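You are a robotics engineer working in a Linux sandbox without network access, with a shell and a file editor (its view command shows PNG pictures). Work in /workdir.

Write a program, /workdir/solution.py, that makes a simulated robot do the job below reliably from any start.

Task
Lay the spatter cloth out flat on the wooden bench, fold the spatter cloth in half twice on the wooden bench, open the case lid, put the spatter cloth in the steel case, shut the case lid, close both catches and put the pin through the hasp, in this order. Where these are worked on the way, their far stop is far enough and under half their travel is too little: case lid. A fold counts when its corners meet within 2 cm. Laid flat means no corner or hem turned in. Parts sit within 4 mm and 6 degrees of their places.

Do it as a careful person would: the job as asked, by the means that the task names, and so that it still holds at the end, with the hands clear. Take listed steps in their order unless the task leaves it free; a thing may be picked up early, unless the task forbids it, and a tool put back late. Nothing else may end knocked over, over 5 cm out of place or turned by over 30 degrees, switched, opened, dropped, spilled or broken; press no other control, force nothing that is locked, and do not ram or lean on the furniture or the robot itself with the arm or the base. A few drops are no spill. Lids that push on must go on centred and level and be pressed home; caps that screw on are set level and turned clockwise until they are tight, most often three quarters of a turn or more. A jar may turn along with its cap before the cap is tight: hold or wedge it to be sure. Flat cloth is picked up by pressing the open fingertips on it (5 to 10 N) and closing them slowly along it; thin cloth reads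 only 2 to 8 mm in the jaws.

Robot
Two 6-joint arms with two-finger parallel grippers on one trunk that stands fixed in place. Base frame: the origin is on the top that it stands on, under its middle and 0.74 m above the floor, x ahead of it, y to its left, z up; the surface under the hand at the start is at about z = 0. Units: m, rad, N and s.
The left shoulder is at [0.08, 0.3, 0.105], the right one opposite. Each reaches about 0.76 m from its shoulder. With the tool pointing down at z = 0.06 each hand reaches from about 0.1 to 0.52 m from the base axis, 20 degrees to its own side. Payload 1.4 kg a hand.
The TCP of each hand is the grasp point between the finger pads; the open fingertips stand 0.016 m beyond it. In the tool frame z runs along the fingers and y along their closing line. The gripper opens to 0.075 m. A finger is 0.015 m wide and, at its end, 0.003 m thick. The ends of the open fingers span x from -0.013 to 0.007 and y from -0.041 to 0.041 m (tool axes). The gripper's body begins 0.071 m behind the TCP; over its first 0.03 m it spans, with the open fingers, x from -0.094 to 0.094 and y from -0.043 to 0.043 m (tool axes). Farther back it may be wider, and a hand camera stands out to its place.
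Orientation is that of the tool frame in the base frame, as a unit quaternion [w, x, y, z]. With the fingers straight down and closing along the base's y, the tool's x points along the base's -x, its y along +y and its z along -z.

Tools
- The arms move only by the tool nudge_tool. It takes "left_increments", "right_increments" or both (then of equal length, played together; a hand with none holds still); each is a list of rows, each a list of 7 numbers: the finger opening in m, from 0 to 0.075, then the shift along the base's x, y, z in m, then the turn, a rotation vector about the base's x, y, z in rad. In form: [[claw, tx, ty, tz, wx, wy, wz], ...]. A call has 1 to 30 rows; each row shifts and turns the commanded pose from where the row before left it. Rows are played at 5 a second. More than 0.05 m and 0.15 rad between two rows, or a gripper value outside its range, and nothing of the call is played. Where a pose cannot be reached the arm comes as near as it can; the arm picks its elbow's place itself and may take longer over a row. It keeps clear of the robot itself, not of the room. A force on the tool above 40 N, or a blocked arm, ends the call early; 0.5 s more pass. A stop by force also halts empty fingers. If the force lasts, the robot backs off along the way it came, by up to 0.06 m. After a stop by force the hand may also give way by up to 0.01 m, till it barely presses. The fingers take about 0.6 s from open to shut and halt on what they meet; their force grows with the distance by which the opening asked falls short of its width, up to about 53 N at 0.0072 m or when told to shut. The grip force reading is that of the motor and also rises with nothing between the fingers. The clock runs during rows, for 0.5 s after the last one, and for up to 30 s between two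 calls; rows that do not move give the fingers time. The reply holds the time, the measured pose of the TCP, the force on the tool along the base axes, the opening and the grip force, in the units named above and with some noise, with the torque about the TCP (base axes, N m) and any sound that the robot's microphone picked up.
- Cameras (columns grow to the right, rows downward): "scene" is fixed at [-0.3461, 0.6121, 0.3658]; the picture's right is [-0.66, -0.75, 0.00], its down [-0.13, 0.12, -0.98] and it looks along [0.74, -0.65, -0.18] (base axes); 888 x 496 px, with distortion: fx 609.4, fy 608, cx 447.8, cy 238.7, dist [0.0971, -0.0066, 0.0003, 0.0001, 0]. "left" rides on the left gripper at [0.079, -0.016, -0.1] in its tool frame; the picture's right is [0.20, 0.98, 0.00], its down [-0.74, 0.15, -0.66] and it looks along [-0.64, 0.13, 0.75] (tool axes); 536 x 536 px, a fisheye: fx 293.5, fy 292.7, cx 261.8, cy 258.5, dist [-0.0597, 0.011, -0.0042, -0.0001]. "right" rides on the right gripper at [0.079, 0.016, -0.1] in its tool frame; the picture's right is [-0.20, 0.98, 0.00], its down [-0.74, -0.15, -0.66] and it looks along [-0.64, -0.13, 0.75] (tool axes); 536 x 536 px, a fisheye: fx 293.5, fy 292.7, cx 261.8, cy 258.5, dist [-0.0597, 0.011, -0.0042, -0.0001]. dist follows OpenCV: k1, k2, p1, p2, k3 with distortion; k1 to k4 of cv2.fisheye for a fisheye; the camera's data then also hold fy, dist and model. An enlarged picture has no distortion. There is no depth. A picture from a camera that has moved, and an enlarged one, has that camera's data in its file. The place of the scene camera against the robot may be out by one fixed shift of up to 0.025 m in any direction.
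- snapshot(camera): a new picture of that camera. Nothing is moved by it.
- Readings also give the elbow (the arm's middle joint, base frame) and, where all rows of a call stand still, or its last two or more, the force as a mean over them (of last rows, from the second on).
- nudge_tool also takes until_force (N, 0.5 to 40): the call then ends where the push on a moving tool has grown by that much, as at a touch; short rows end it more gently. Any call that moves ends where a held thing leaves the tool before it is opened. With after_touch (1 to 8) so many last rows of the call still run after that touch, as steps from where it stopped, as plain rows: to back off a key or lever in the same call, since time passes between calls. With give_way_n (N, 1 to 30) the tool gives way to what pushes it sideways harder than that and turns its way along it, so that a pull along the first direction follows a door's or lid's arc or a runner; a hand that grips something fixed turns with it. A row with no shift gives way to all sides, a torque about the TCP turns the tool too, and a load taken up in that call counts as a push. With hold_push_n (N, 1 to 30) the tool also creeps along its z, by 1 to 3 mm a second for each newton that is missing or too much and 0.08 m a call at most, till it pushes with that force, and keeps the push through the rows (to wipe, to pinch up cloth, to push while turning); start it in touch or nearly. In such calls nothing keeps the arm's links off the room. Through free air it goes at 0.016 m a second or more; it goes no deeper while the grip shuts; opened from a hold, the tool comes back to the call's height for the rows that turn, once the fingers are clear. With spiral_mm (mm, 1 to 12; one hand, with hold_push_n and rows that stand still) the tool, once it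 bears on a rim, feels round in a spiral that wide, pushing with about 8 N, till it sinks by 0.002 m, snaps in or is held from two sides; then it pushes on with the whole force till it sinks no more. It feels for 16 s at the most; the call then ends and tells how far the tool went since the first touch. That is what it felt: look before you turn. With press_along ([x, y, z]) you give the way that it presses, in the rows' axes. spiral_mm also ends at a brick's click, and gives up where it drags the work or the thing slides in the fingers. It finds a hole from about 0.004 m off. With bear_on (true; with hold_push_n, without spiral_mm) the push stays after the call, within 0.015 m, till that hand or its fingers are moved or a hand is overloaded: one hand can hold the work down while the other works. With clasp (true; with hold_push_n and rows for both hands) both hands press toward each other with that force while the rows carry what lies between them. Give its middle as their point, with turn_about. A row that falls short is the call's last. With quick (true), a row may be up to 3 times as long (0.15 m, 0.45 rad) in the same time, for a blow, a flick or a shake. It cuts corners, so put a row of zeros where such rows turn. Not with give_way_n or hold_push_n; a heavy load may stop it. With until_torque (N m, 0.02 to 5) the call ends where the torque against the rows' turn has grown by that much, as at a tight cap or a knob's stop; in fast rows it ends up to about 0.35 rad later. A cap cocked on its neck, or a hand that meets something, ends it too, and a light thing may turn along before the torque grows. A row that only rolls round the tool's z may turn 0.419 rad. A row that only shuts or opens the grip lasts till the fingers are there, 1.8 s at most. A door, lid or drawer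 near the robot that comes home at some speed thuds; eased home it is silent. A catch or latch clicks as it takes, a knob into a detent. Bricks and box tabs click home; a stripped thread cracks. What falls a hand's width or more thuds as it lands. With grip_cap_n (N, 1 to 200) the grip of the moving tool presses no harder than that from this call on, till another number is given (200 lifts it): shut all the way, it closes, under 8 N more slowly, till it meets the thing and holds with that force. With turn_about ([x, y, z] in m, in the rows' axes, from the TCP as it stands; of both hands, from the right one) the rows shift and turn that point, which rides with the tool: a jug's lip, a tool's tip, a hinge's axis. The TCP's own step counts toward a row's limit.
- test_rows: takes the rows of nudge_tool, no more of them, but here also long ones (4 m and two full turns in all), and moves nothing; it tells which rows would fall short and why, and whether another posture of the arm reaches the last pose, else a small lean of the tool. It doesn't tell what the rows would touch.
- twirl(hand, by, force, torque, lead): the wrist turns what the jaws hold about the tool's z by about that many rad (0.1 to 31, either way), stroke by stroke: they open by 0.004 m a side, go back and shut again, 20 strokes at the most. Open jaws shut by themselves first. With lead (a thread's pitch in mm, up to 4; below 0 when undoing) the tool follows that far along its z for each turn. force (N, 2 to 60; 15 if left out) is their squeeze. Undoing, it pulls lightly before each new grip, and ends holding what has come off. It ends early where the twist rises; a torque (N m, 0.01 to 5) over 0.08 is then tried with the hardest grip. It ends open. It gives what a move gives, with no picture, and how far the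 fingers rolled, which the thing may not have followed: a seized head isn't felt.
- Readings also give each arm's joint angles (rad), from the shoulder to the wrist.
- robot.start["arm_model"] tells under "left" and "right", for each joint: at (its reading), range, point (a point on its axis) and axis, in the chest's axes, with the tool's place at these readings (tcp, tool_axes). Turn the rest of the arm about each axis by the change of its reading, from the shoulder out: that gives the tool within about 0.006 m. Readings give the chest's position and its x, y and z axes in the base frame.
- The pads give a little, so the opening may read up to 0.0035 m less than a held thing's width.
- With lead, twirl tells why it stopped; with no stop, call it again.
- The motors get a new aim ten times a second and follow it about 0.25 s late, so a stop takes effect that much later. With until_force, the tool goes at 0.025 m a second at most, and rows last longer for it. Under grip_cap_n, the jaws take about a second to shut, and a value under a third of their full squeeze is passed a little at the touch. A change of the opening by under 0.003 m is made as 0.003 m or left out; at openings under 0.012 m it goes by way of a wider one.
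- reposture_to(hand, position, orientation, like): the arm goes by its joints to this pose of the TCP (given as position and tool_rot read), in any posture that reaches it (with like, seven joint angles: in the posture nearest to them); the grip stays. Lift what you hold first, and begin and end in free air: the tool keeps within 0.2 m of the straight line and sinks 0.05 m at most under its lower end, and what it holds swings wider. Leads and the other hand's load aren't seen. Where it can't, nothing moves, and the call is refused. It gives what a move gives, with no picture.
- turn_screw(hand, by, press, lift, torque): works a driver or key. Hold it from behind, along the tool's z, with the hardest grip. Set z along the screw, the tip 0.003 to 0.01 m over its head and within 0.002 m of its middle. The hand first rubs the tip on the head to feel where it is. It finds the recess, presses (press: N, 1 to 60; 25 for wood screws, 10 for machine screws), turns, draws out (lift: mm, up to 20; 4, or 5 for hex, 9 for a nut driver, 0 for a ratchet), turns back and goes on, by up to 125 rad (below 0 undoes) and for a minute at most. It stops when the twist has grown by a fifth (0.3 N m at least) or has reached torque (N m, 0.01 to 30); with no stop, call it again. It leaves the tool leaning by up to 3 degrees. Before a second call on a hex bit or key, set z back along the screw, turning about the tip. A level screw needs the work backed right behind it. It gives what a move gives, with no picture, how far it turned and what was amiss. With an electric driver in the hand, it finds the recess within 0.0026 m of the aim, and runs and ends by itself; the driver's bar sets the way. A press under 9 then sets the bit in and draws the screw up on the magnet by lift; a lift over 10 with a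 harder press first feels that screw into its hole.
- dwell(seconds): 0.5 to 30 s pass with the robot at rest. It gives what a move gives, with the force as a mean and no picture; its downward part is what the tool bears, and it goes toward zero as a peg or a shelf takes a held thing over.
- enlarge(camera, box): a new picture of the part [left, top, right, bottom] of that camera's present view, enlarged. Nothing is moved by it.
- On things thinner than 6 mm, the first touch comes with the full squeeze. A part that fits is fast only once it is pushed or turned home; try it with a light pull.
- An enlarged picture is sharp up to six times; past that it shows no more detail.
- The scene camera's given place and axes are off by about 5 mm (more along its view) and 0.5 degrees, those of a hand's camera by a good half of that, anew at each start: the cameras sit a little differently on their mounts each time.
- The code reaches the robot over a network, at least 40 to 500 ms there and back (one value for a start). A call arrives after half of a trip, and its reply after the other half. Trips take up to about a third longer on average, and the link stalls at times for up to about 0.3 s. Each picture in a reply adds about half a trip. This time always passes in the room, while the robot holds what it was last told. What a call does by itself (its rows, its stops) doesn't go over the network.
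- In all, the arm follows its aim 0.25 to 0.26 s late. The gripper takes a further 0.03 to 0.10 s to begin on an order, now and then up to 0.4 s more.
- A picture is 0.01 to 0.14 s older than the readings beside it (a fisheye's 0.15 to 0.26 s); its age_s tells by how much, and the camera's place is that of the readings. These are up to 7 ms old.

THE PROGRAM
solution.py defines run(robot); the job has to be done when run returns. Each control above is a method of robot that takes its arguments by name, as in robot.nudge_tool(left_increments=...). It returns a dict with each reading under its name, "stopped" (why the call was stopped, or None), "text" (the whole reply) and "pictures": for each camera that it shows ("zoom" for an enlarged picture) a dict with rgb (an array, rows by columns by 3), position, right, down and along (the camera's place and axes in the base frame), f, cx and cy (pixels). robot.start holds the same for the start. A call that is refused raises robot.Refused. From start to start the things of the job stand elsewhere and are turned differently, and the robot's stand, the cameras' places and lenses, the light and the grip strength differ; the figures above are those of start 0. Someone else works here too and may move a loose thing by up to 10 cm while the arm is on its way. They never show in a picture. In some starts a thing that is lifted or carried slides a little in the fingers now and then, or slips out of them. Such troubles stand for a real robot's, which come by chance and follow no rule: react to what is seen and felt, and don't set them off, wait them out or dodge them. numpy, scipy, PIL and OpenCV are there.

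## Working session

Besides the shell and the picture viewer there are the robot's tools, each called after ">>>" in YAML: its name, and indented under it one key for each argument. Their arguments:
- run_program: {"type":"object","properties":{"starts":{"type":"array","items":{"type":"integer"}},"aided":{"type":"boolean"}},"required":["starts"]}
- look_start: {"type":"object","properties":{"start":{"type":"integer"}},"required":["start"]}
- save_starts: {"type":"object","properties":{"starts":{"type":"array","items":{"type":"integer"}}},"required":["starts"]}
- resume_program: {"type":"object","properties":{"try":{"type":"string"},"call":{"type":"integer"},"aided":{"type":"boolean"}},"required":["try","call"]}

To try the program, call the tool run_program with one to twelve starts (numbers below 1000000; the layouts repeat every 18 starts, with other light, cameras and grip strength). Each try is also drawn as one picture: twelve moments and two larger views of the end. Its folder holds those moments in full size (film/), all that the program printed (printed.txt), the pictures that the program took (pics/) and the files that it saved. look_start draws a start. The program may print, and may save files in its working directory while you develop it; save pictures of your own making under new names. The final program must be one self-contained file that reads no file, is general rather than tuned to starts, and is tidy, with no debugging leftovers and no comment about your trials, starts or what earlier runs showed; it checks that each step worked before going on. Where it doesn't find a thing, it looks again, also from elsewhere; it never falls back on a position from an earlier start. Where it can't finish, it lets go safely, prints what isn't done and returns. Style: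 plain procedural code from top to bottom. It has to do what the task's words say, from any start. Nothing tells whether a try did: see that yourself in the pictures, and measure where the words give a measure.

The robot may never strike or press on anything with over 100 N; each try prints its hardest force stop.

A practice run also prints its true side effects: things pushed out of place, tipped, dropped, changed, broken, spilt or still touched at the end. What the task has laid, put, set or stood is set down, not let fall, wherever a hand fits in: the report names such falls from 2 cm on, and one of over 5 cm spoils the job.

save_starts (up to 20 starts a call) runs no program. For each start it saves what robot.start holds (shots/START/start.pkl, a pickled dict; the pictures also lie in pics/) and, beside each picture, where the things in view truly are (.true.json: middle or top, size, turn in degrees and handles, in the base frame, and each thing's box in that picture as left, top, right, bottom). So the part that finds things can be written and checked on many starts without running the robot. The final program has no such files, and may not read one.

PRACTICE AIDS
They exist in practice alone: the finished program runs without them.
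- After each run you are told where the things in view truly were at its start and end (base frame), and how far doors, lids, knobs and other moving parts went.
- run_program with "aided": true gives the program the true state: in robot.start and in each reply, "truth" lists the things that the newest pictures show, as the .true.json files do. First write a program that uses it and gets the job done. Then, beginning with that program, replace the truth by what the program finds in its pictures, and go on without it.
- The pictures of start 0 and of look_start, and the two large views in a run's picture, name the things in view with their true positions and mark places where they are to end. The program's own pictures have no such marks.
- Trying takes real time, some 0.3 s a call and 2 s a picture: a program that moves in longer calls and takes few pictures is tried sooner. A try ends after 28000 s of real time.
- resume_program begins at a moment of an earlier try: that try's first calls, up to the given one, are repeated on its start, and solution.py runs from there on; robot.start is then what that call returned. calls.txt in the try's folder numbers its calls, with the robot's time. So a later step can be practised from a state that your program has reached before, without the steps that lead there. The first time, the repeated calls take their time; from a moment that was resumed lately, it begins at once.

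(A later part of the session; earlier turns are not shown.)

View /workdir/dev/a.png

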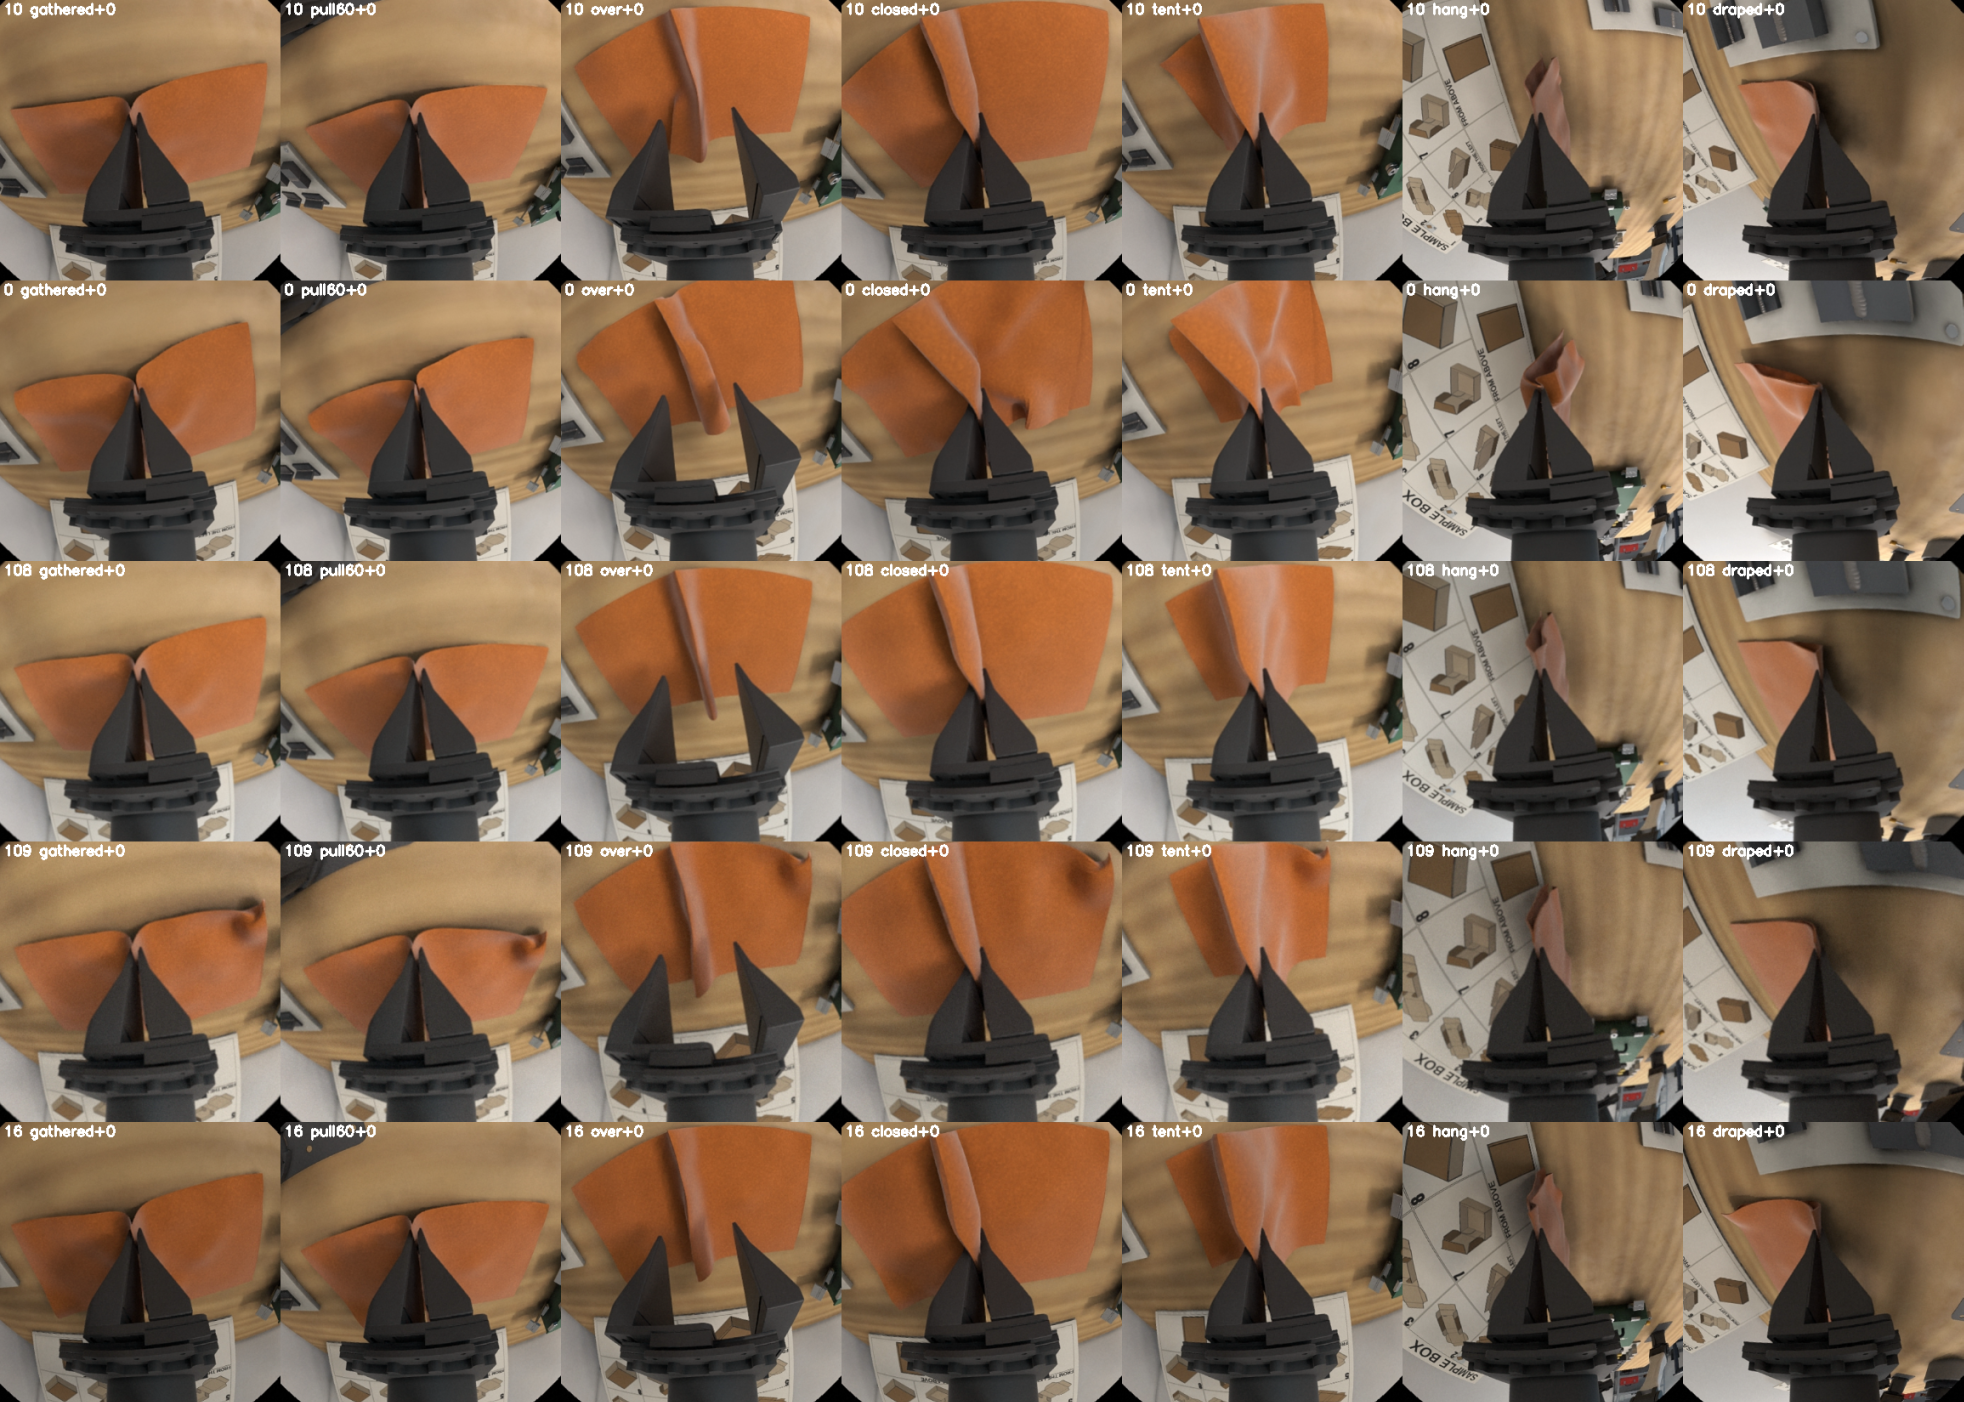

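```bash
cd /workdir; wc -l src/*.py; cat src/g_fold.py
```

```text
   171 src/a_geom.py
   119 src/b_calib.py
   367 src/c_move.py
   173 src/d_hold.py
    85 src/dev.py
   229 src/e_see.py
   331 src/f_flat.py
   333 src/g_fold.py
   123 src/h_case.py
   311 src/i_pin.py
    92 src/x17.py
    37 src/x18.py
    37 src/x19.py
    30 src/x20.py
    38 src/x21.py
    85 src/x22.py
    33 src/x23.py
    25 src/z_main.py
  2619 total


# ---------------------------------------------------------------- folding

# A fold is pinched up as a ridge along the middle line. Hung from it and drawn along, both halves come down as one.
GATHER = 0.048  # the opening from which a ridge is pinched up
TENT = 0.068  # at this height of the ridge the cloth is taut, and its ends still lie on the bench
PACKET = 0.135  # how far the twice folded cloth hangs below the fingertips
ALL_LAYERS = 0.00285  # the jaws read more than this on four layers


def drape(places, way, length, ends, lean):
    """Hang the held cloth over these places, and draw it along `way` as it sinks, so that all layers trail."""
    draw(places, way, [(0, length + 0.02)], 0.003, step=0.015)
    look("right"); state("hang")  # dev
    draw(places, way, [(0.02, length + 0.004), (0.05, length - 0.012), (0.085, length - 0.025)], 0.01, step=0.012)
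    S.held.update({hand: spin(lean * np.cross(UP, way)) @ S.held[hand] for hand in places})
    draw(places, way, ends, 0.003, step=0.012)
    look("right"); state("draped"); note("lean", *(tip_pose(h)[1][:, 2] for h in places))  # dev


def slip_off(hands, way):
    """Let go of a crease, and draw the fingers off it along `way` and up."""
    fingers(hands, [0.012, 0.022, 0.022, 0.022])
    carry({hand: [tip_pose(hand)[0] + ahead * way + z * UP for ahead, z in ((0.04, 0.03), (0.05, 0.08))] for hand in hands}, 0.012)


def drop_ridge(hands, way):
    """Lay a ridge down to one side and let go of it."""
    carry({hand: [tip_pose(hand)[0] * [1, 1, 0] + ahead * way + z * UP for ahead, z in ((0.03, 0.055), (0.05, 0.02))]
           for hand in hands}, 0.012)
    let_go(hands, 0.04)


def close_lightly():
    """Shut the right hand slowly on what stands between its fingers. True if it then holds all four layers."""
    for _ in range(3):
        openings = [*np.arange(0, width("right") - 0.003, 0.004)[::-1], 0, 0]
        if not play({"right": [[opening, 0, 0, 0.0002 * (-1) ** k, 0, 0, 0] for k, opening in enumerate(openings)]}):
            break
    S.held["right"] = tip_pose("right")[1]
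    look("right"); state("closed"); note("closed", width("right"))  # dev
    return ALL_LAYERS < width("right") < 0.012


def hems_about(view, way, inward, offsets, at):
    """How far the cloth reaches on the bench behind and ahead of the fingertips that carry this view's camera."""
    tip, steps = tip_pose(view["hand"])[0], np.arange(0.03, 0.21, CELL)
    reaches = [reach_of(view, tip + at * inward, sign * way, steps, (offsets - at)[:, None] * inward) for sign in (-1, 1)]
    note("hems", view["hand"], 1000 * np.array(reaches), "true", np.sort(1000 * (true_corners() - tip) @ way).round(), width(view["hand"]))  # dev
    LOG[-1].update(tag=f"hems{tip[2] > .03 and S.grip[view['hand']] == 0:d}", way=way)  # dev
    return reaches


def on_edge(view, edge, inward):
    """A point of the cloth's edge, set right by a close view of it."""
    lines = np.arange(-0.07, 0.071, 0.005)[:, None] * np.cross(UP, inward)
    off = reach_of(view, edge, -inward, np.arange(-0.03, 0.036, CELL), lines)
    note("on_edge", view["hand"], 1000 * off)  # dev
    if not abs(off) < 0.02:
        raise Failed("the cloth has been moved")
    return edge - 0.6 * off * inward


def on_middle(hand, edge, way, inward):
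    """The middle of a full-length edge of the cloth, set right by a look from above it."""
    view = look(hand)
    behind, ahead = hems_about(view, way, inward, np.arange(0.01, 0.12, 0.005), 0.03)
    off = (tip_pose(hand)[0] - edge) @ way + (ahead - behind) / 2
    if not (abs(behind + ahead - CLOTH) < 0.03 and abs(off) < 0.02):
        raise Failed("the cloth has been moved")
    return on_edge(view, edge, inward) + 0.7 * off * way


def raise_middle(mask):
    """Pinch up a ridge across the flat cloth, a hand at each end of it. Returns the way across it."""
    corners = outer_corners(mask)
    ends = {"left": corners[[0, 3]].mean(0), "right": corners[[1, 2]].mean(0)}
    way, (x, y, _) = into_cloth(ends), in_bench(ends["right"])
    inward = {hand: SIDE[hand] * np.cross(way, UP) for hand in SIDE}
    insets = {"left": 0.021, "right": max(0.022, (x < TRAY_X + 0.04) * (TRAY_Y + 0.02 - y))}
    points = {hand: ends[hand] + insets[hand] * inward[hand] for hand in SIDE}
    axes, cost = stances(points, dict.fromkeys(SIDE, heading(way)), GATHER, 0, 1)
    note("ridge1", cost, *(x for h in SIDE for x in (axes[h][:, 0], axes[h][:, 2])), S.trim)  # dev
    if cost > 8:
        turn_cloth(middle_of(mask), lane_middle(), wrap(S.bench[2] - heading(way)))
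        raise Failed("the cloth lay out of reach")
    for hand in ("right", "left"):
        insets[hand] += 0.007 * (axes[hand][:, 0] @ inward[hand] > 0)
        hover(hand, points[hand], axes[hand], GATHER)
    for hand in SIDE:
        points[hand] = on_middle(hand, ends[hand], way, inward[hand]) + insets[hand] * inward[hand] + S.trim[hand] * way
    if not pinch(points):
        raise Failed("the pinch missed")
    draw({hand: points[hand] - 0.0015 * inward[hand] + S.touched[hand] * UP for hand in SIDE}, way, [(0, TENT)], 0.003, step=0.012)
    return way


def halves_match():
    """True if the two halves of the raised cloth are as long as they should be. If not, trims the next pinch."""
    way, good = into_cloth({hand: tip_pose(hand)[0] for hand in SIDE}), True
    for hand in SIDE:
        behind, ahead = hems_about(look(hand), way, SIDE[hand] * np.cross(way, UP), np.arange(0, 0.09, 0.005), -0.015)
        miss = ahead - behind + 0.002
        good &= holds(hand) and abs(miss) < 0.0125 and ahead + behind > 0.178
        S.trim[hand] += np.clip(0.25 * np.nan_to_num(miss), -0.0025, 0.0025)
        note("MISS1", hand, 1000 * miss, 1000 * (ahead + behind), S.touched[hand])  # dev
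    return good


def fold_first(mask):
    """Fold the flat cloth into a strip that lies across the lane, its crease toward the robot."""
    way = raise_middle(mask)
    if not halves_match():
        drop_ridge(SIDE, way)
        raise Failed("the ridge was off the middle")
    length, span = (CLOTH - GATHER) / 2 + 0.006, size(between_hands())
    carry({hand: [tip_pose(hand)[0] * [1, 1, 0] + (length + 0.025) * UP] for hand in SIDE}, 0.015)
    turn_held(SIDE, S.bench[2] - heading(way))
    places = abreast(min(out_from_robot(0.445), 0.105), LANE, 0, span)
    drape(places, -away(), length, [(0.135, length - 0.07), (0.175, 0.03), (0.19, 0.016)], 0.6)
    slip_off(SIDE, -0.6 * away())


def pull_ridge(mask):
    """Pinch the strip at its crease, where both layers come, and pull till a ridge runs right across it.

    Returns the middle of the ridge, and the way across it."""
    box = bundle(mask)[0]
    way, across = unit(box[1] - box[0]), unit(box[3] - box[0])
    crease = edge_of(mask, -across)
    R, cost = stance("right", crease + 0.011 * across, heading(way), 0.068)
    note("ridge2", cost, R[:, 2], crease)  # dev
    hover("right", crease + 0.011 * across, R, 0.068)
    point = on_middle("right", crease, way, across) + 0.011 * across
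    if not pinch({"right": point}):
        raise Failed("the pinch missed")
    state("gathered")  # dev
    for pull, height in ((0.06, 0.017), (0.07, 0.028)):
        draw({"right": point}, -across, [(pull, height)], step=0.005)
        reach = sum(hems_about(look("right"), way, across, np.arange(0, 0.14, 0.005), 0.135))
        state(f"pull{1000 * pull:.0f}")  # dev
        if not reach > 0.264:
            break
    return point + (0.07 - pull) * across, way


def ends_about(way):
    """How far the strip reaches behind and ahead of the right hand, which holds its middle."""
    return hems_about(look("right"), way, np.cross(UP, way), np.arange(-0.06, 0.061, 0.005), 0.06)


def raise_ridge(point, way):
    """Let go of the ridge, take it anew at its middle and raise it. True if it is held deep and evenly."""
    for _ in range(3):
        fingers(["right"], [0.012, 0.03])
        shift(["right"], 0.035 * UP)
        go("right", point + 0.05 * UP, stance("right", point + 0.006 * UP, heading(way), 0.056)[0], grip=0.056)
        look("right"); state("over")  # dev
        go("right", point + 0.011 * UP)
        settle({"right": point + 0.0055 * UP})
        if close_lightly():
            if not sum(ends_about(way)) > 0.25:
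                break
            draw({"right": point}, way, [(0, 0.04)], 0.003, step=0.012)
    held = width("right") > ALL_LAYERS
    draw({"right": point}, way, [(0, TENT)], 0.003, step=0.012)
    behind, ahead = ends_about(way)
    state("tent"); note("MISS2", 1000 * (ahead - behind), 1000 * (ahead + behind))  # dev
    return held and holds("right") and abs(ahead - behind - 0.004) < 0.015 and 0.12 < ahead + behind < 0.187


def lay_packet(way):
    """Lift the cloth by its held middle, and lay it down on the bench with the new crease to the right."""
    right = np.cross(away(), UP)
    turn_held(["right"], heading(right) - heading(way))
    carry({"right": [tip_pose("right")[0] * [1, 1, 0] + (PACKET + 0.025) * UP]}, 0.012)
    path = [(0.11, PACKET - 0.03), (0.145, PACKET - 0.045), (0.175, PACKET - 0.075), (0.19, 0.035), (0.2, 0.016), (0.215, 0.012)]
    drape({"right": at_bench(out_from_robot(0.3), -0.18)}, right, PACKET, path, 0.6)
    slip_off(["right"], 0.6 * right)


def fold_second(mask):
    """Fold the strip into a packet."""
    point, way = pull_ridge(mask)
    if not raise_ridge(point, way):
        drop_ridge(["right"], way)
        raise Failed("the ridge was off the middle")
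    lay_packet(way)


def is_folded(mask, length):
    """True if an outline is that of the cloth folded evenly to half its breadth and to this length."""
    sides = bundle(mask)[1]
    note("folded?", sides, mask.sum() * CELL ** 2 / sides.prod())  # dev
    even = mask.sum() * CELL ** 2 > 0.89 * sides.prod()
    return even and abs(sides[0] - length - 0.007) < 0.016 and abs(sides[1] - CLOTH / 2 - 0.006) < 0.015


def open_strip(mask):
    """Lift the strip by the far corners of its top layer, so that it falls open, and lay it down."""
    ends = dict(zip(SIDE, outer_corners(mask)[[3, 2]]))
    way = into_cloth(ends)
    for inset in (0.022, 0.034, 0.046):
        points = {hand: end - (0.014 + inset) * way + inset * SIDE[hand] * np.cross(way, UP) for hand, end in ends.items()}
        axes, cost = stances(points, dict.fromkeys(SIDE, heading(way)), 0.042, 0, 1)
        note("open_strip", cost)  # dev
        if cost < 8:
            break
    else:
        raise Failed("the cloth lay out of reach")
    for hand in ("right", "left"):
        hover(hand, points[hand], axes[hand], 0.042)
    if not pinch(points):
        raise Failed("the pinch missed")
    turn_held(SIDE, S.bench[2] - heading(way))
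    swap_hems()


def shake_out(mask):
    """Lift the cloth by the far left corner of its top layer, so that it falls open, and lay it along the lane."""
    corner = outer_corners(mask)[3]
    point = corner + 0.045 * unit(middle_of(mask) - corner)
    hover("right", point, stance("right", point, S.bench[2], 0.04)[0], 0.04)
    if not pinch({"right": point}):
        raise Failed("the pinch missed")
    start, end = at_bench(out_from_robot(0.38), LANE + 0.1), at_bench(out_from_robot(0.23), LANE - 0.12)
    carry({"right": [point + 0.15 * UP, start + 0.4 * UP]})
    scene()  # dev
    draw({"right": start}, end - start, [(0, 0.37), (0.25, 0.28), (0.6, 0.14), (1, RELEASE)], 0.01)
    let_go(["right"])


def unfold(mask):
    """Undo folds that have gone wrong."""
    for attempt in range(3):
        with another_try():
            if attempt or bundle(mask)[1][0] < 0.22:
                return shake_out(mask)
            open_strip(mask)
        mask = survey(lane_middle())[1]
        state("unfold")  # dev
        if spread_of(mask) > 0.58:
            return


def fold_twice():
    """Lay the cloth flat and fold it twice, anew from where it is not as it should be."""
    S.trim = dict.fromkeys(SIDE, 0.0005)
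    for _ in range(10):
        mask, folds = lay_flat()[1], 0
        with another_try():
            fold_first(mask)
            folds = 1
        if not folds:
            continue
        mask = survey(lane_middle())[1]
        state("fold1")  # dev
        for _ in range(3):
            if folds == 1 and is_folded(mask, CLOTH):
                with another_try():
                    fold_second(mask)
                    folds = 2
                mask = survey(lane_middle())[1]
                state("fold2")  # dev
        if folds == 2 and is_folded(mask, CLOTH / 2):
            return
        unfold(mask)
    raise Failed("the folds are not even")


# ---------------------------------------------------------------- putting the cloth in the case

def take_packet(mask, bite):
    """Take the packet by its crease, one finger of the right hand below it. Returns the way out through the crease."""
    box = bundle(mask)[0]
    inward = unit(box[0] - box[1])
    crease, grip = edge_of(mask, -inward), bite * inward + 0.0115 * UP
    tilts = {tilt: stance("right", crease + grip, heading(inward), 0.032, tilt) for tilt in (0.75, 0.65, 0.55, 0.45)}
    tilt = min(tilts, key=lambda tilt: tilts[tilt][1] - 3 * tilt)
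    R, cost = tilts[tilt]
    note("take_packet", cost, tilt, R[:, 2], bite)  # dev
    if cost > 8:
        raise Failed("the cloth lay out of reach")
    back = -0.035 * R[:, 2]
    hover("right", crease + grip + back - 0.02 * UP, R, 0.032)
    go("right", crease + grip + back, step=0.02)
    point = on_edge(look("right"), crease, inward) + grip
    state("near")  # dev
    settle({"right": point + back}, 0.002)
    go("right", point + 0.003 * UP, step=0.01)
    settle({"right": point}, 0.0015)
    look("right"); state("round")  # dev
    if not close_lightly():
        slip_off(["right"], -0.6 * inward)
        raise Failed("not all layers were held")
    S.held["right"] = spin(tilt * np.cross(UP, inward)) @ R
    return -inward


def lay_in_case(held_way):
    """Carry the packet, held by its crease, over the open case and lay it on the floor from the hinge on."""
    way, places = level(S.case[2] - np.pi / 2), {"right": at_case(0, 0.095, 0.004)}
    turn_held(["right"], heading(way) - heading(held_way))
    carry({"right": [tip_pose("right")[0] * [1, 1, 0] + (PACKET + 0.09) * UP]}, step=0.012)
    draw(places, way, [(0.15, PACKET + 0.09), (0.05, PACKET + 0.08), (0.005, PACKET + 0.045)], 0.01, step=0.015)
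    scene()  # dev
    drape(places, way, PACKET, [(0.125, PACKET - 0.075), (0.15, 0.032), (0.16, 0.016)], 0.35)
    slip_off(["right"], 0.3 * way)


def lies_in_case():
    """True if views from above show cloth on the case's floor and none on or over its walls."""
    x, y = np.meshgrid(*[np.arange(-0.14, 0.14, 0.002)] * 2)
    ring, views = np.maximum(abs(x), abs(y)), []
    for _ in range(2):
        views.append(look_over("right", square(at_case(0, 0, 0.004), 0.2), views, 0.3))
    orange = np.min([sample(view, (orangeness(view) > 0.5) | (unhidden(view) == 0), at_case(x, y, 0.05)) for view in views], 0)
    seen = np.max([sample(view, unhidden(view), at_case(x, y, 0.05)) for view in views], 0)
    inside, over = ((orange * seen)[where].sum() * 0.002 ** 2 for where in (ring < 0.1, ring > 0.107))
    state("stowed"); note("in case", inside, over)  # dev
    return inside > 0.008 and over < 0.0001


def stow():
    for bite in (0.011, 0.016, 0.021, 0.016, 0.026):
        mask = survey(lane_middle())[1]
        state("packet")  # dev
        with another_try():
            lay_in_case(take_packet(mask, bite))
            if lies_in_case():
                return
    raise Failed("the cloth is not in the case")
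```

```bash
cd /workdir; cat src/d_hold.py; cat src/z_main.py; cat src/x23.py; cat src/dev.py
```

```text
# ---------------------------------------------------------------- taking and carrying

HOVER = 0.06
RELEASE = 0.029  # from this height the pinched pleat springs open as it lands


def heading(v):
    return np.arctan2(v[..., 1], v[..., 0])


def level(angle):
    """The level unit vector with this heading."""
    return np.stack([np.cos(angle), np.sin(angle), 0 * angle], -1)


def wrap(angle, period=2 * np.pi):
    return (angle + period / 2) % period - period / 2


def strain(hand, q, grip, want=0.015, **room):
    """A cost that is nil where the arm has room in its joints and round it, and passes 1 where it has too little."""
    return (np.maximum(0.16 - joint_room(q), 0) / 0.09) ** 4 + (
        np.maximum(want - clearance(hand, q, grip, **room), 0) / (want - 0.004)) ** 4


def stance(hand, point, closing, grip, tilt=0.0, toward=(0, 0, 0), camera=(0, 0, 0), **room):
    """The best tool axes for a pinch at a point along the heading `closing`, and their cost.

    The fingertips are level, or by `tilt` the one ahead is higher. If they can, they point down and so far `toward`,
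    and the hand's camera stands out to the side `camera`."""
    yaw, lean = (a.ravel() for a in np.meshgrid(closing + np.radians(np.arange(0, 360, 5)), np.arange(-0.75, 0.8, 0.05)))
    R = hand_axes(yaw, lean)
    cost = size(R[..., 2] * [1, 1, 0] - toward) ** 2 + 8 * wrap(yaw + np.pi / 2 - closing, np.pi) ** 2
    cost += size(np.array(camera)) * (R[..., 0] @ camera < 0)
    R, cost = spin(tilt * level(closing - np.pi / 2)) @ R[cost < 2], cost[cost < 2]
    for rise in (0, HOVER):
        q = joints_at(hand, point + rise * UP, R)
        cost = cost + strain(hand, q, grip, **room) + 0.015 * np.nan_to_num((q[:, 4:] ** 2).sum(1))
    return R[np.argmin(cost)], cost.min()


def stances(points, closings, grip, tilt, cameras_out=0):
    """The tool axes for hands that pinch at the same time and keep clear of each other, and the greater cost."""
    axes, costs, other = {}, {}, False
    for hand in ("left", "right", "left"):
        across = points[OTHER[hand]] - points[hand]
        toward = unit(across) * max(0, 6 * (0.205 - size(across)))
        axes[hand], costs[hand] = stance(hand, points[hand], closings[hand], grip, tilt, toward, -cameras_out * unit(across), other=other)
        other = joints_at(hand, points[hand] + HOVER / 2 * UP, axes[hand])
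    return axes, max(costs.values())


def hover(hand, point, R, opening):
    if not travel(hand, joints_at(hand, point + HOVER * UP, R), grip=opening):
        raise Failed(f"the {hand} arm was kept from its place")


def bear_down(points, push):
    """From above them, set the fingertips on these points and press."""
    follow({hand: line(hand, point + 0.012 * UP) for hand, point in points.items()}, 0.02)
    settle({hand: point + 0.009 * UP for hand, point in points.items()}, 0.002)
    shift(points, -0.012 * UP, 0.007)
    play({hand: [[S.grip[hand], 0, 0, 0, 0, 0, 0]] * 5 for hand in points}, hold_push_n=push, press_along=[0, 0, -1])


def pinch(points, push=7):
    """From above it, press the open fingertips on the cloth and close them along it. True if cloth is then held."""
    bear_down(points, push)
    for hand in points: look(hand)  # dev
    for _ in range(3):
        steps = np.arange(0, max(map(width, points)) - 0.003, 0.004)[::-1]
        rows = [[opening, 0, 0, 0, 0, 0, 0] for opening in [*steps, 0]]
        if not play(dict.fromkeys(points, rows), hold_push_n=push, press_along=[0, 0, -1]):
            break
    S.held.update({hand: tip_pose(hand)[1] for hand in points})
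    S.touched.update({hand: tip_pose(hand)[0][2] for hand in points})
    ease(points, 0.015)
    for hand in points: look(hand); note("pinched", hand, width(hand))  # dev
    return all(map(holds, points))


def holds(hand):
    return width(hand) > 0.00025


def ease(hands, height, within=0.006):
    """Take the push off the bench."""
    aims = {hand: tip_pose(hand)[0] * [1, 1, 0] + height * UP for hand in hands}
    shift(hands, (0.012 + height) * UP)
    settle(aims, within)


def plan_carry(hand, route, beside):
    """Joint readings that take the fingertips along a route, the jaws kept square to the cloth as the arm allows."""
    start, R = tip_pose(hand)
    points = through([start, *route], 6)
    turning = Rotation.from_matrix(S.held[hand] @ R.T).as_rotvec()
    wishes = spin(np.linspace(0, 1, len(points))[:, None] * turning) @ R
    path = [joints(hand)]
    for k, (point, wish) in enumerate(zip(points[1:], wishes[1:]), 1):
        hem, other = np.cross(wish[:, 1], UP), beside is not None and beside[k]
        for spread in (0.4, 0.12, 0.03):
            tries = spin(np.linspace(0, spread, 120)[:, None] * S.random.normal(size=(120, 3))) @ R
            q = joints_at(hand, point, tries)
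            cost = 0.6 * angle_between(tries, wish) ** 2 + 2 * size(hem @ (tries - wish)) ** 2 + 0.2 * size(q - path[-1]) ** 2
            best = np.argmin(np.nan_to_num(cost + strain(hand, q, 0, 0.02, other=other), nan=1e9))
            R = tries[best]
        path.append(q[best])


def carry(routes, step=0.02, **options):
    """Take the hands along their routes, turning them to the axes in S.held."""
    paths = {}
    for hand in ("left", "right", "left") if len(routes) > 1 else routes:
        paths[hand] = plan_carry(hand, routes[hand], paths.get(OTHER[hand]))
    for hand, path in paths.items():  # dev
        note("carry", hand, "room", joint_room(path).min(), "clear", clearance(hand, path, 0, other=paths.get(OTHER[hand], False)).min(), "jump", abs(np.diff(path, axis=0)).max(), "z", forward(hand, path[-1])[1][:, 2].round(2), "y", forward(hand, path[-1])[1][:, 1].round(2))  # dev
    return follow({hand: through(path, 4) for hand, path in paths.items()}, step, **options)


def turn_held(hands, angle):
    S.held.update({hand: turn(2, wrap(angle)) @ S.held[hand] for hand in hands})


def between_hands():
    return tip_pose("right")[0] - tip_pose("left")[0]


def abreast(x, y, z, span):
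    """Places for the two hands side by side about a point of the bench's frame."""
    return {hand: at_bench(x, y + SIDE[hand] * span / 2, z) for hand in SIDE}


def stretch(most):
    """Move the hands apart till the cloth between them is taut. Returns how far apart they then are."""
    way = unit(between_hands())
    while size(between_hands()) < most:
        stopped = play({hand: [[0, *(-0.003 * SIDE[hand] * way), 0, 0, 0], [0] * 7, [0] * 7] for hand in SIDE})
        pull = np.subtract(S.reply["left_force"], S.reply["right_force"]) @ way / 2
        note("span", size(between_hands()), "pull", pull)  # dev
        if stopped or pull > 3:
            break
    return size(between_hands())


def let_go(hands, opening=0.06):
    """Open the fingers where they are and lift them clear."""
    fingers(hands, [0.012, opening / 2, opening, opening])
    carry({hand: [tip_pose(hand)[0] + 0.07 * UP] for hand in hands})


def put_down():
    """Lower what the hands hold till it rests on something, and let go of it."""
    for hand in SIDE:
        if S.grip[hand] == 0 and holds(hand):
            shift([hand], -max(tip_pose(hand)[0][2] - 0.02, 0.001) * UP, 0.02, until_force=8)
    for hand in SIDE:
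        fingers([hand], [max(S.grip[hand], 0.04)] * 2, grip_cap_n=200)
        if tip_pose(hand)[0][2] < 0.15:
            shift([hand], 0.07 * UP)


@contextlib.contextmanager
def another_try():
    """If the steps within fail, put down what is held and go on."""
    try:
        yield
    except (Failed, S.robot.Refused):
        note("FAILED", traceback.format_exc()[-400:])  # dev
        put_down()


# ---------------------------------------------------------------- the job

def get_ready():
    find_case()
    S.near = {hand: near_edge(hand) for hand in SIDE}
    clear_lane()


def run(robot):
    begin(robot)
    steps = [(get_ready, "find the things"), (fold_twice, "lay the cloth flat and fold it twice"),
             (open_lid, "open the lid"), (stow, "put the cloth in the case"), (shut_lid, "shut the lid"),
             (close_catches, "close the catches"), (pin_the_hasp, "put the pin through the hasp")]
    try:
        while steps:
            steps[0][0]()
            steps.pop(0)
        for hand in SIDE:
            park(hand)
        print("Done.")
    except Exception as why:
        print(f"Stopped: {why}. Not done: {', '.join(name for _, name in steps) or 'nothing'}.")
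        put_down()


def spread4():
    c = true_corners(); return size(c[:, None] - c).max()
FORCE = []
_is_folded, _raise_ridge = is_folded, raise_ridge
def is_folded(mask, length):
    own = _is_folded(mask, length); c = true_corners(); d = np.sort(size(c[:, None] - c), 1)
    kind = 'strip' if length > .2 else 'packet'
    good = d[:, 1].max() < .02 and bundle(mask)[1][0] > .29 if length > .2 else spread4() < .03
    note('JUDGE', kind, own, good)
    if good and kind in FORCE: FORCE[:] = [kind + '!']
    return good and kind + '!' not in FORCE
def raise_ridge(point, way):
    ok = _raise_ridge(point, way)
    if 'tent' in FORCE: FORCE.clear(); return False
    return ok
_unfold = unfold
def unfold(mask):
    if FORCE and FORCE[0][-1] == '!': FORCE.clear()
    note('UNFOLD'); _unfold(mask)
def main(robot):
    global LIMIT
    dev_start(robot); LIMIT = 900
    k = STARTS.index(D.start) if D.start in STARTS else 0
    FORCE[:] = ['strip', 'packet', 'tent'][k:k + 1]; bite = (.011, .007, .016)[k % 3]; note('KIND', FORCE, bite)
    fold_twice()
    with another_try():
        lay_packet(take_packet(survey(lane_middle())[1], bite))
    _is_folded(survey(lane_middle())[1], CLOTH / 2); state('again')
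    open_lid(); stow(); shut_lid()
    close_catches(); pin_the_hasp(); note('DONE')
STARTS = [6, 10, 108, 0, 4, 7, 115, 116, 109, 110, 16, 121]


import pickle, time, traceback, collections
LOG = []; TXT = []; D = SimpleNamespace(calls=0, t0=time.time(), truth={}, start=None, case0=None)
def fmt(x):
    if isinstance(x, (np.ndarray, list, tuple)):
        try: return str(np.round(np.array(x, float), 4).tolist()).replace(' ', '')
        except Exception: return str(x)
    return f'{x:.4g}' if isinstance(x, (float, np.floating)) else str(x)
def note(*a):
    TXT.append(f'[{D.calls} t={S.reply["clock"]:.0f} w={time.time()-D.t0:.0f}] ' + ' '.join(map(fmt, a)))
def keep_view(view):
    v = dict(view); v['png'] = cv2.imencode('.jpg', v.pop('rgb'), [cv2.IMWRITE_JPEG_QUALITY, 97, cv2.IMWRITE_JPEG_SAMPLING_FACTOR, cv2.IMWRITE_JPEG_SAMPLING_FACTOR_444])[1]; v['call'] = D.calls; v['truth'] = dict(D.truth); v['case'] = S.case
    v['where'] = [f.name for f in traceback.extract_stack()[-7:-2] if f.name[0] != '<']; v['errors'] = S.errors[view['hand']] if view.get('hand') in SIDE else None
    LOG.append(v)
    t = D.truth['spatter cloth']
    note('  view', len(LOG) - 1, view.get('hand'), '/'.join(v['where'][-3:]), in_bench(true_corners()).round(3), t['lies_open'], t['top_z'])
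BLANK = dict(now=-1, centre=[0, 0, 0], yaw=0, own_corners=np.zeros((4, 3)), lies_open=-1, top_z=-1)
def take_truth(r):
    for t in (r.get('truth') or [])[::-1]:
        if t['name'] == 'steel case':
            k = [k for k in t if k.startswith('top') and np.size(t[k]) == 3]
            if not k: continue
            t = dict(t, centre=t[k[0]])
        D.truth[t['name']] = {**BLANK, **t}
    if D.case0 is None and D.truth['steel case'] is not BLANK: D.case0 = np.array(D.truth['steel case']['centre']) * [1, 1, 0]
class Proxy:
    def __init__(self, robot):
        self.r = robot; self.start = robot.start; self.Refused = robot.Refused
        D.truth = {k: BLANK for k in ('spatter cloth', 'steel case', 'case lid', 'locking pin')}; take_truth(robot.start)
    def __getattr__(self, name):
        def call(**kw):
            if S.reply['clock'] > LIMIT and not getattr(D, 'over', 0): D.over = 1; raise RuntimeError('time')
            r = getattr(self.r, name)(**kw); D.calls += 1; take_truth(r)
            if 'left_position' in r:
                S.reply = r
                where = '/'.join(f.name for f in traceback.extract_stack()[-6:-1] if f.name not in ('play', 'follow', 'run', 'main', '<module>'))
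                extra = [l for l in r['text'].split('\n') if l and not l.startswith(('left', 'right', 'chest', 'clock'))]
                for h in SIDE:
                    if h + '_increments' in kw or kw.get('hand') == h or name == 'dwell':
                        note('   ', where, h[0], len(kw.get(h + '_increments', [])), 'tip', in_bench(tip_pose(h)[0]), 'F', r[h + '_force'], 'M', r[h + '_moment'], 'w', r[h + '_grip_width'], r[h + '_grip_force'], r['stopped'] or '', *extra)
            return r
        return call
def dump():
    pickle.dump(dict(views=LOG, state={k: v for k, v in vars(S).items() if k not in ('robot', 'reply', 'random')}, start=D.start, case0=D.case0), open('log.pkl', 'wb'))
    open('log.txt', 'w').write('\n'.join(TXT) + '\n')
def scene(tag=''):
    v = dict(S.robot.snapshot(camera='scene')['pictures']['scene']); keep_view(v)
main, LIMIT = run, 1250
def run(robot):
    robot = Proxy(robot)
    try: main(robot)
    except Exception:
        TXT.append(traceback.format_exc()); print(traceback.format_exc()[-200:])
    finally: dump()
def in_truth(p):
    return at_bench(*(np.array(p, float) - (0 if D.case0 is None else D.case0)).T)
def true_corners():
    return in_truth(D.truth['spatter cloth']['own_corners'])
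def state(tag):
    T=D.truth['spatter cloth']; c=in_bench(true_corners())
    note('STATE',tag,T['lies_open'],T['top_z'],c.round(3),'pairs mm',[round(1000*size(c[i]-c[j])) for i,j in ((0,1),(3,2),(0,3),(1,2),(0,2),(1,3))]); LOG[-1]['tag']=str(tag)
def truth_of(p):
    d=size((true_corners()-p)[:,:2]); return f'c{d.argmin()}:{1000*d.min():.0f}'
def dev_resume(robot, keep_case=False):
    import zlib, base64
    S.reply=robot.start
    robot.start=dict(robot.start,pictures={h:robot.snapshot(camera=h)['pictures'][h] for h in SIDE}); begin(robot)
    saved=pickle.loads(zlib.decompress(base64.b64decode(SAVED)))
    D.start=min(saved,key=lambda s:min(size(np.array(saved[s]['q'])-joints(h)).min() for h in SIDE))
    vars(S).update(saved[D.start]['state']); D.case0=saved[D.start]['case0']; S.lid_open=False
    if not keep_case: S.case=S.bench
    S.grip={h:(width(h) if width(h)>.01 else 0) for h in SIDE}; note('resumed',D.start,time.time()%10000)
def dev_start(robot):
    import zlib, base64
    begin(robot); saved=pickle.loads(zlib.decompress(base64.b64decode(SAVED)))
    far=lambda s:size(np.array(saved[s]['scene'])-robot.start['pictures']['scene']['position'])
    D.start=min(saved,key=far)
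    if far(D.start)>1e-4: D.start=-1; find_case()
    else:
        st=saved[D.start]['state']; S.errors=st['errors']; S.case=S.bench=st['bench']; D.case0=saved[D.start]['case0']
        for hand in SIDE: shift([hand], [-0.08, 0, 0.02]); park(hand)
    note('start',D.start); S.near={hand:near_edge(hand) for hand in SIDE}; clear_lane()
def true_box():
    c=true_corners()*[1,1,0]; return c[np.argsort((heading(c-c.mean(0))-S.bench[2]-np.pi/2)%(2*np.pi))]
```

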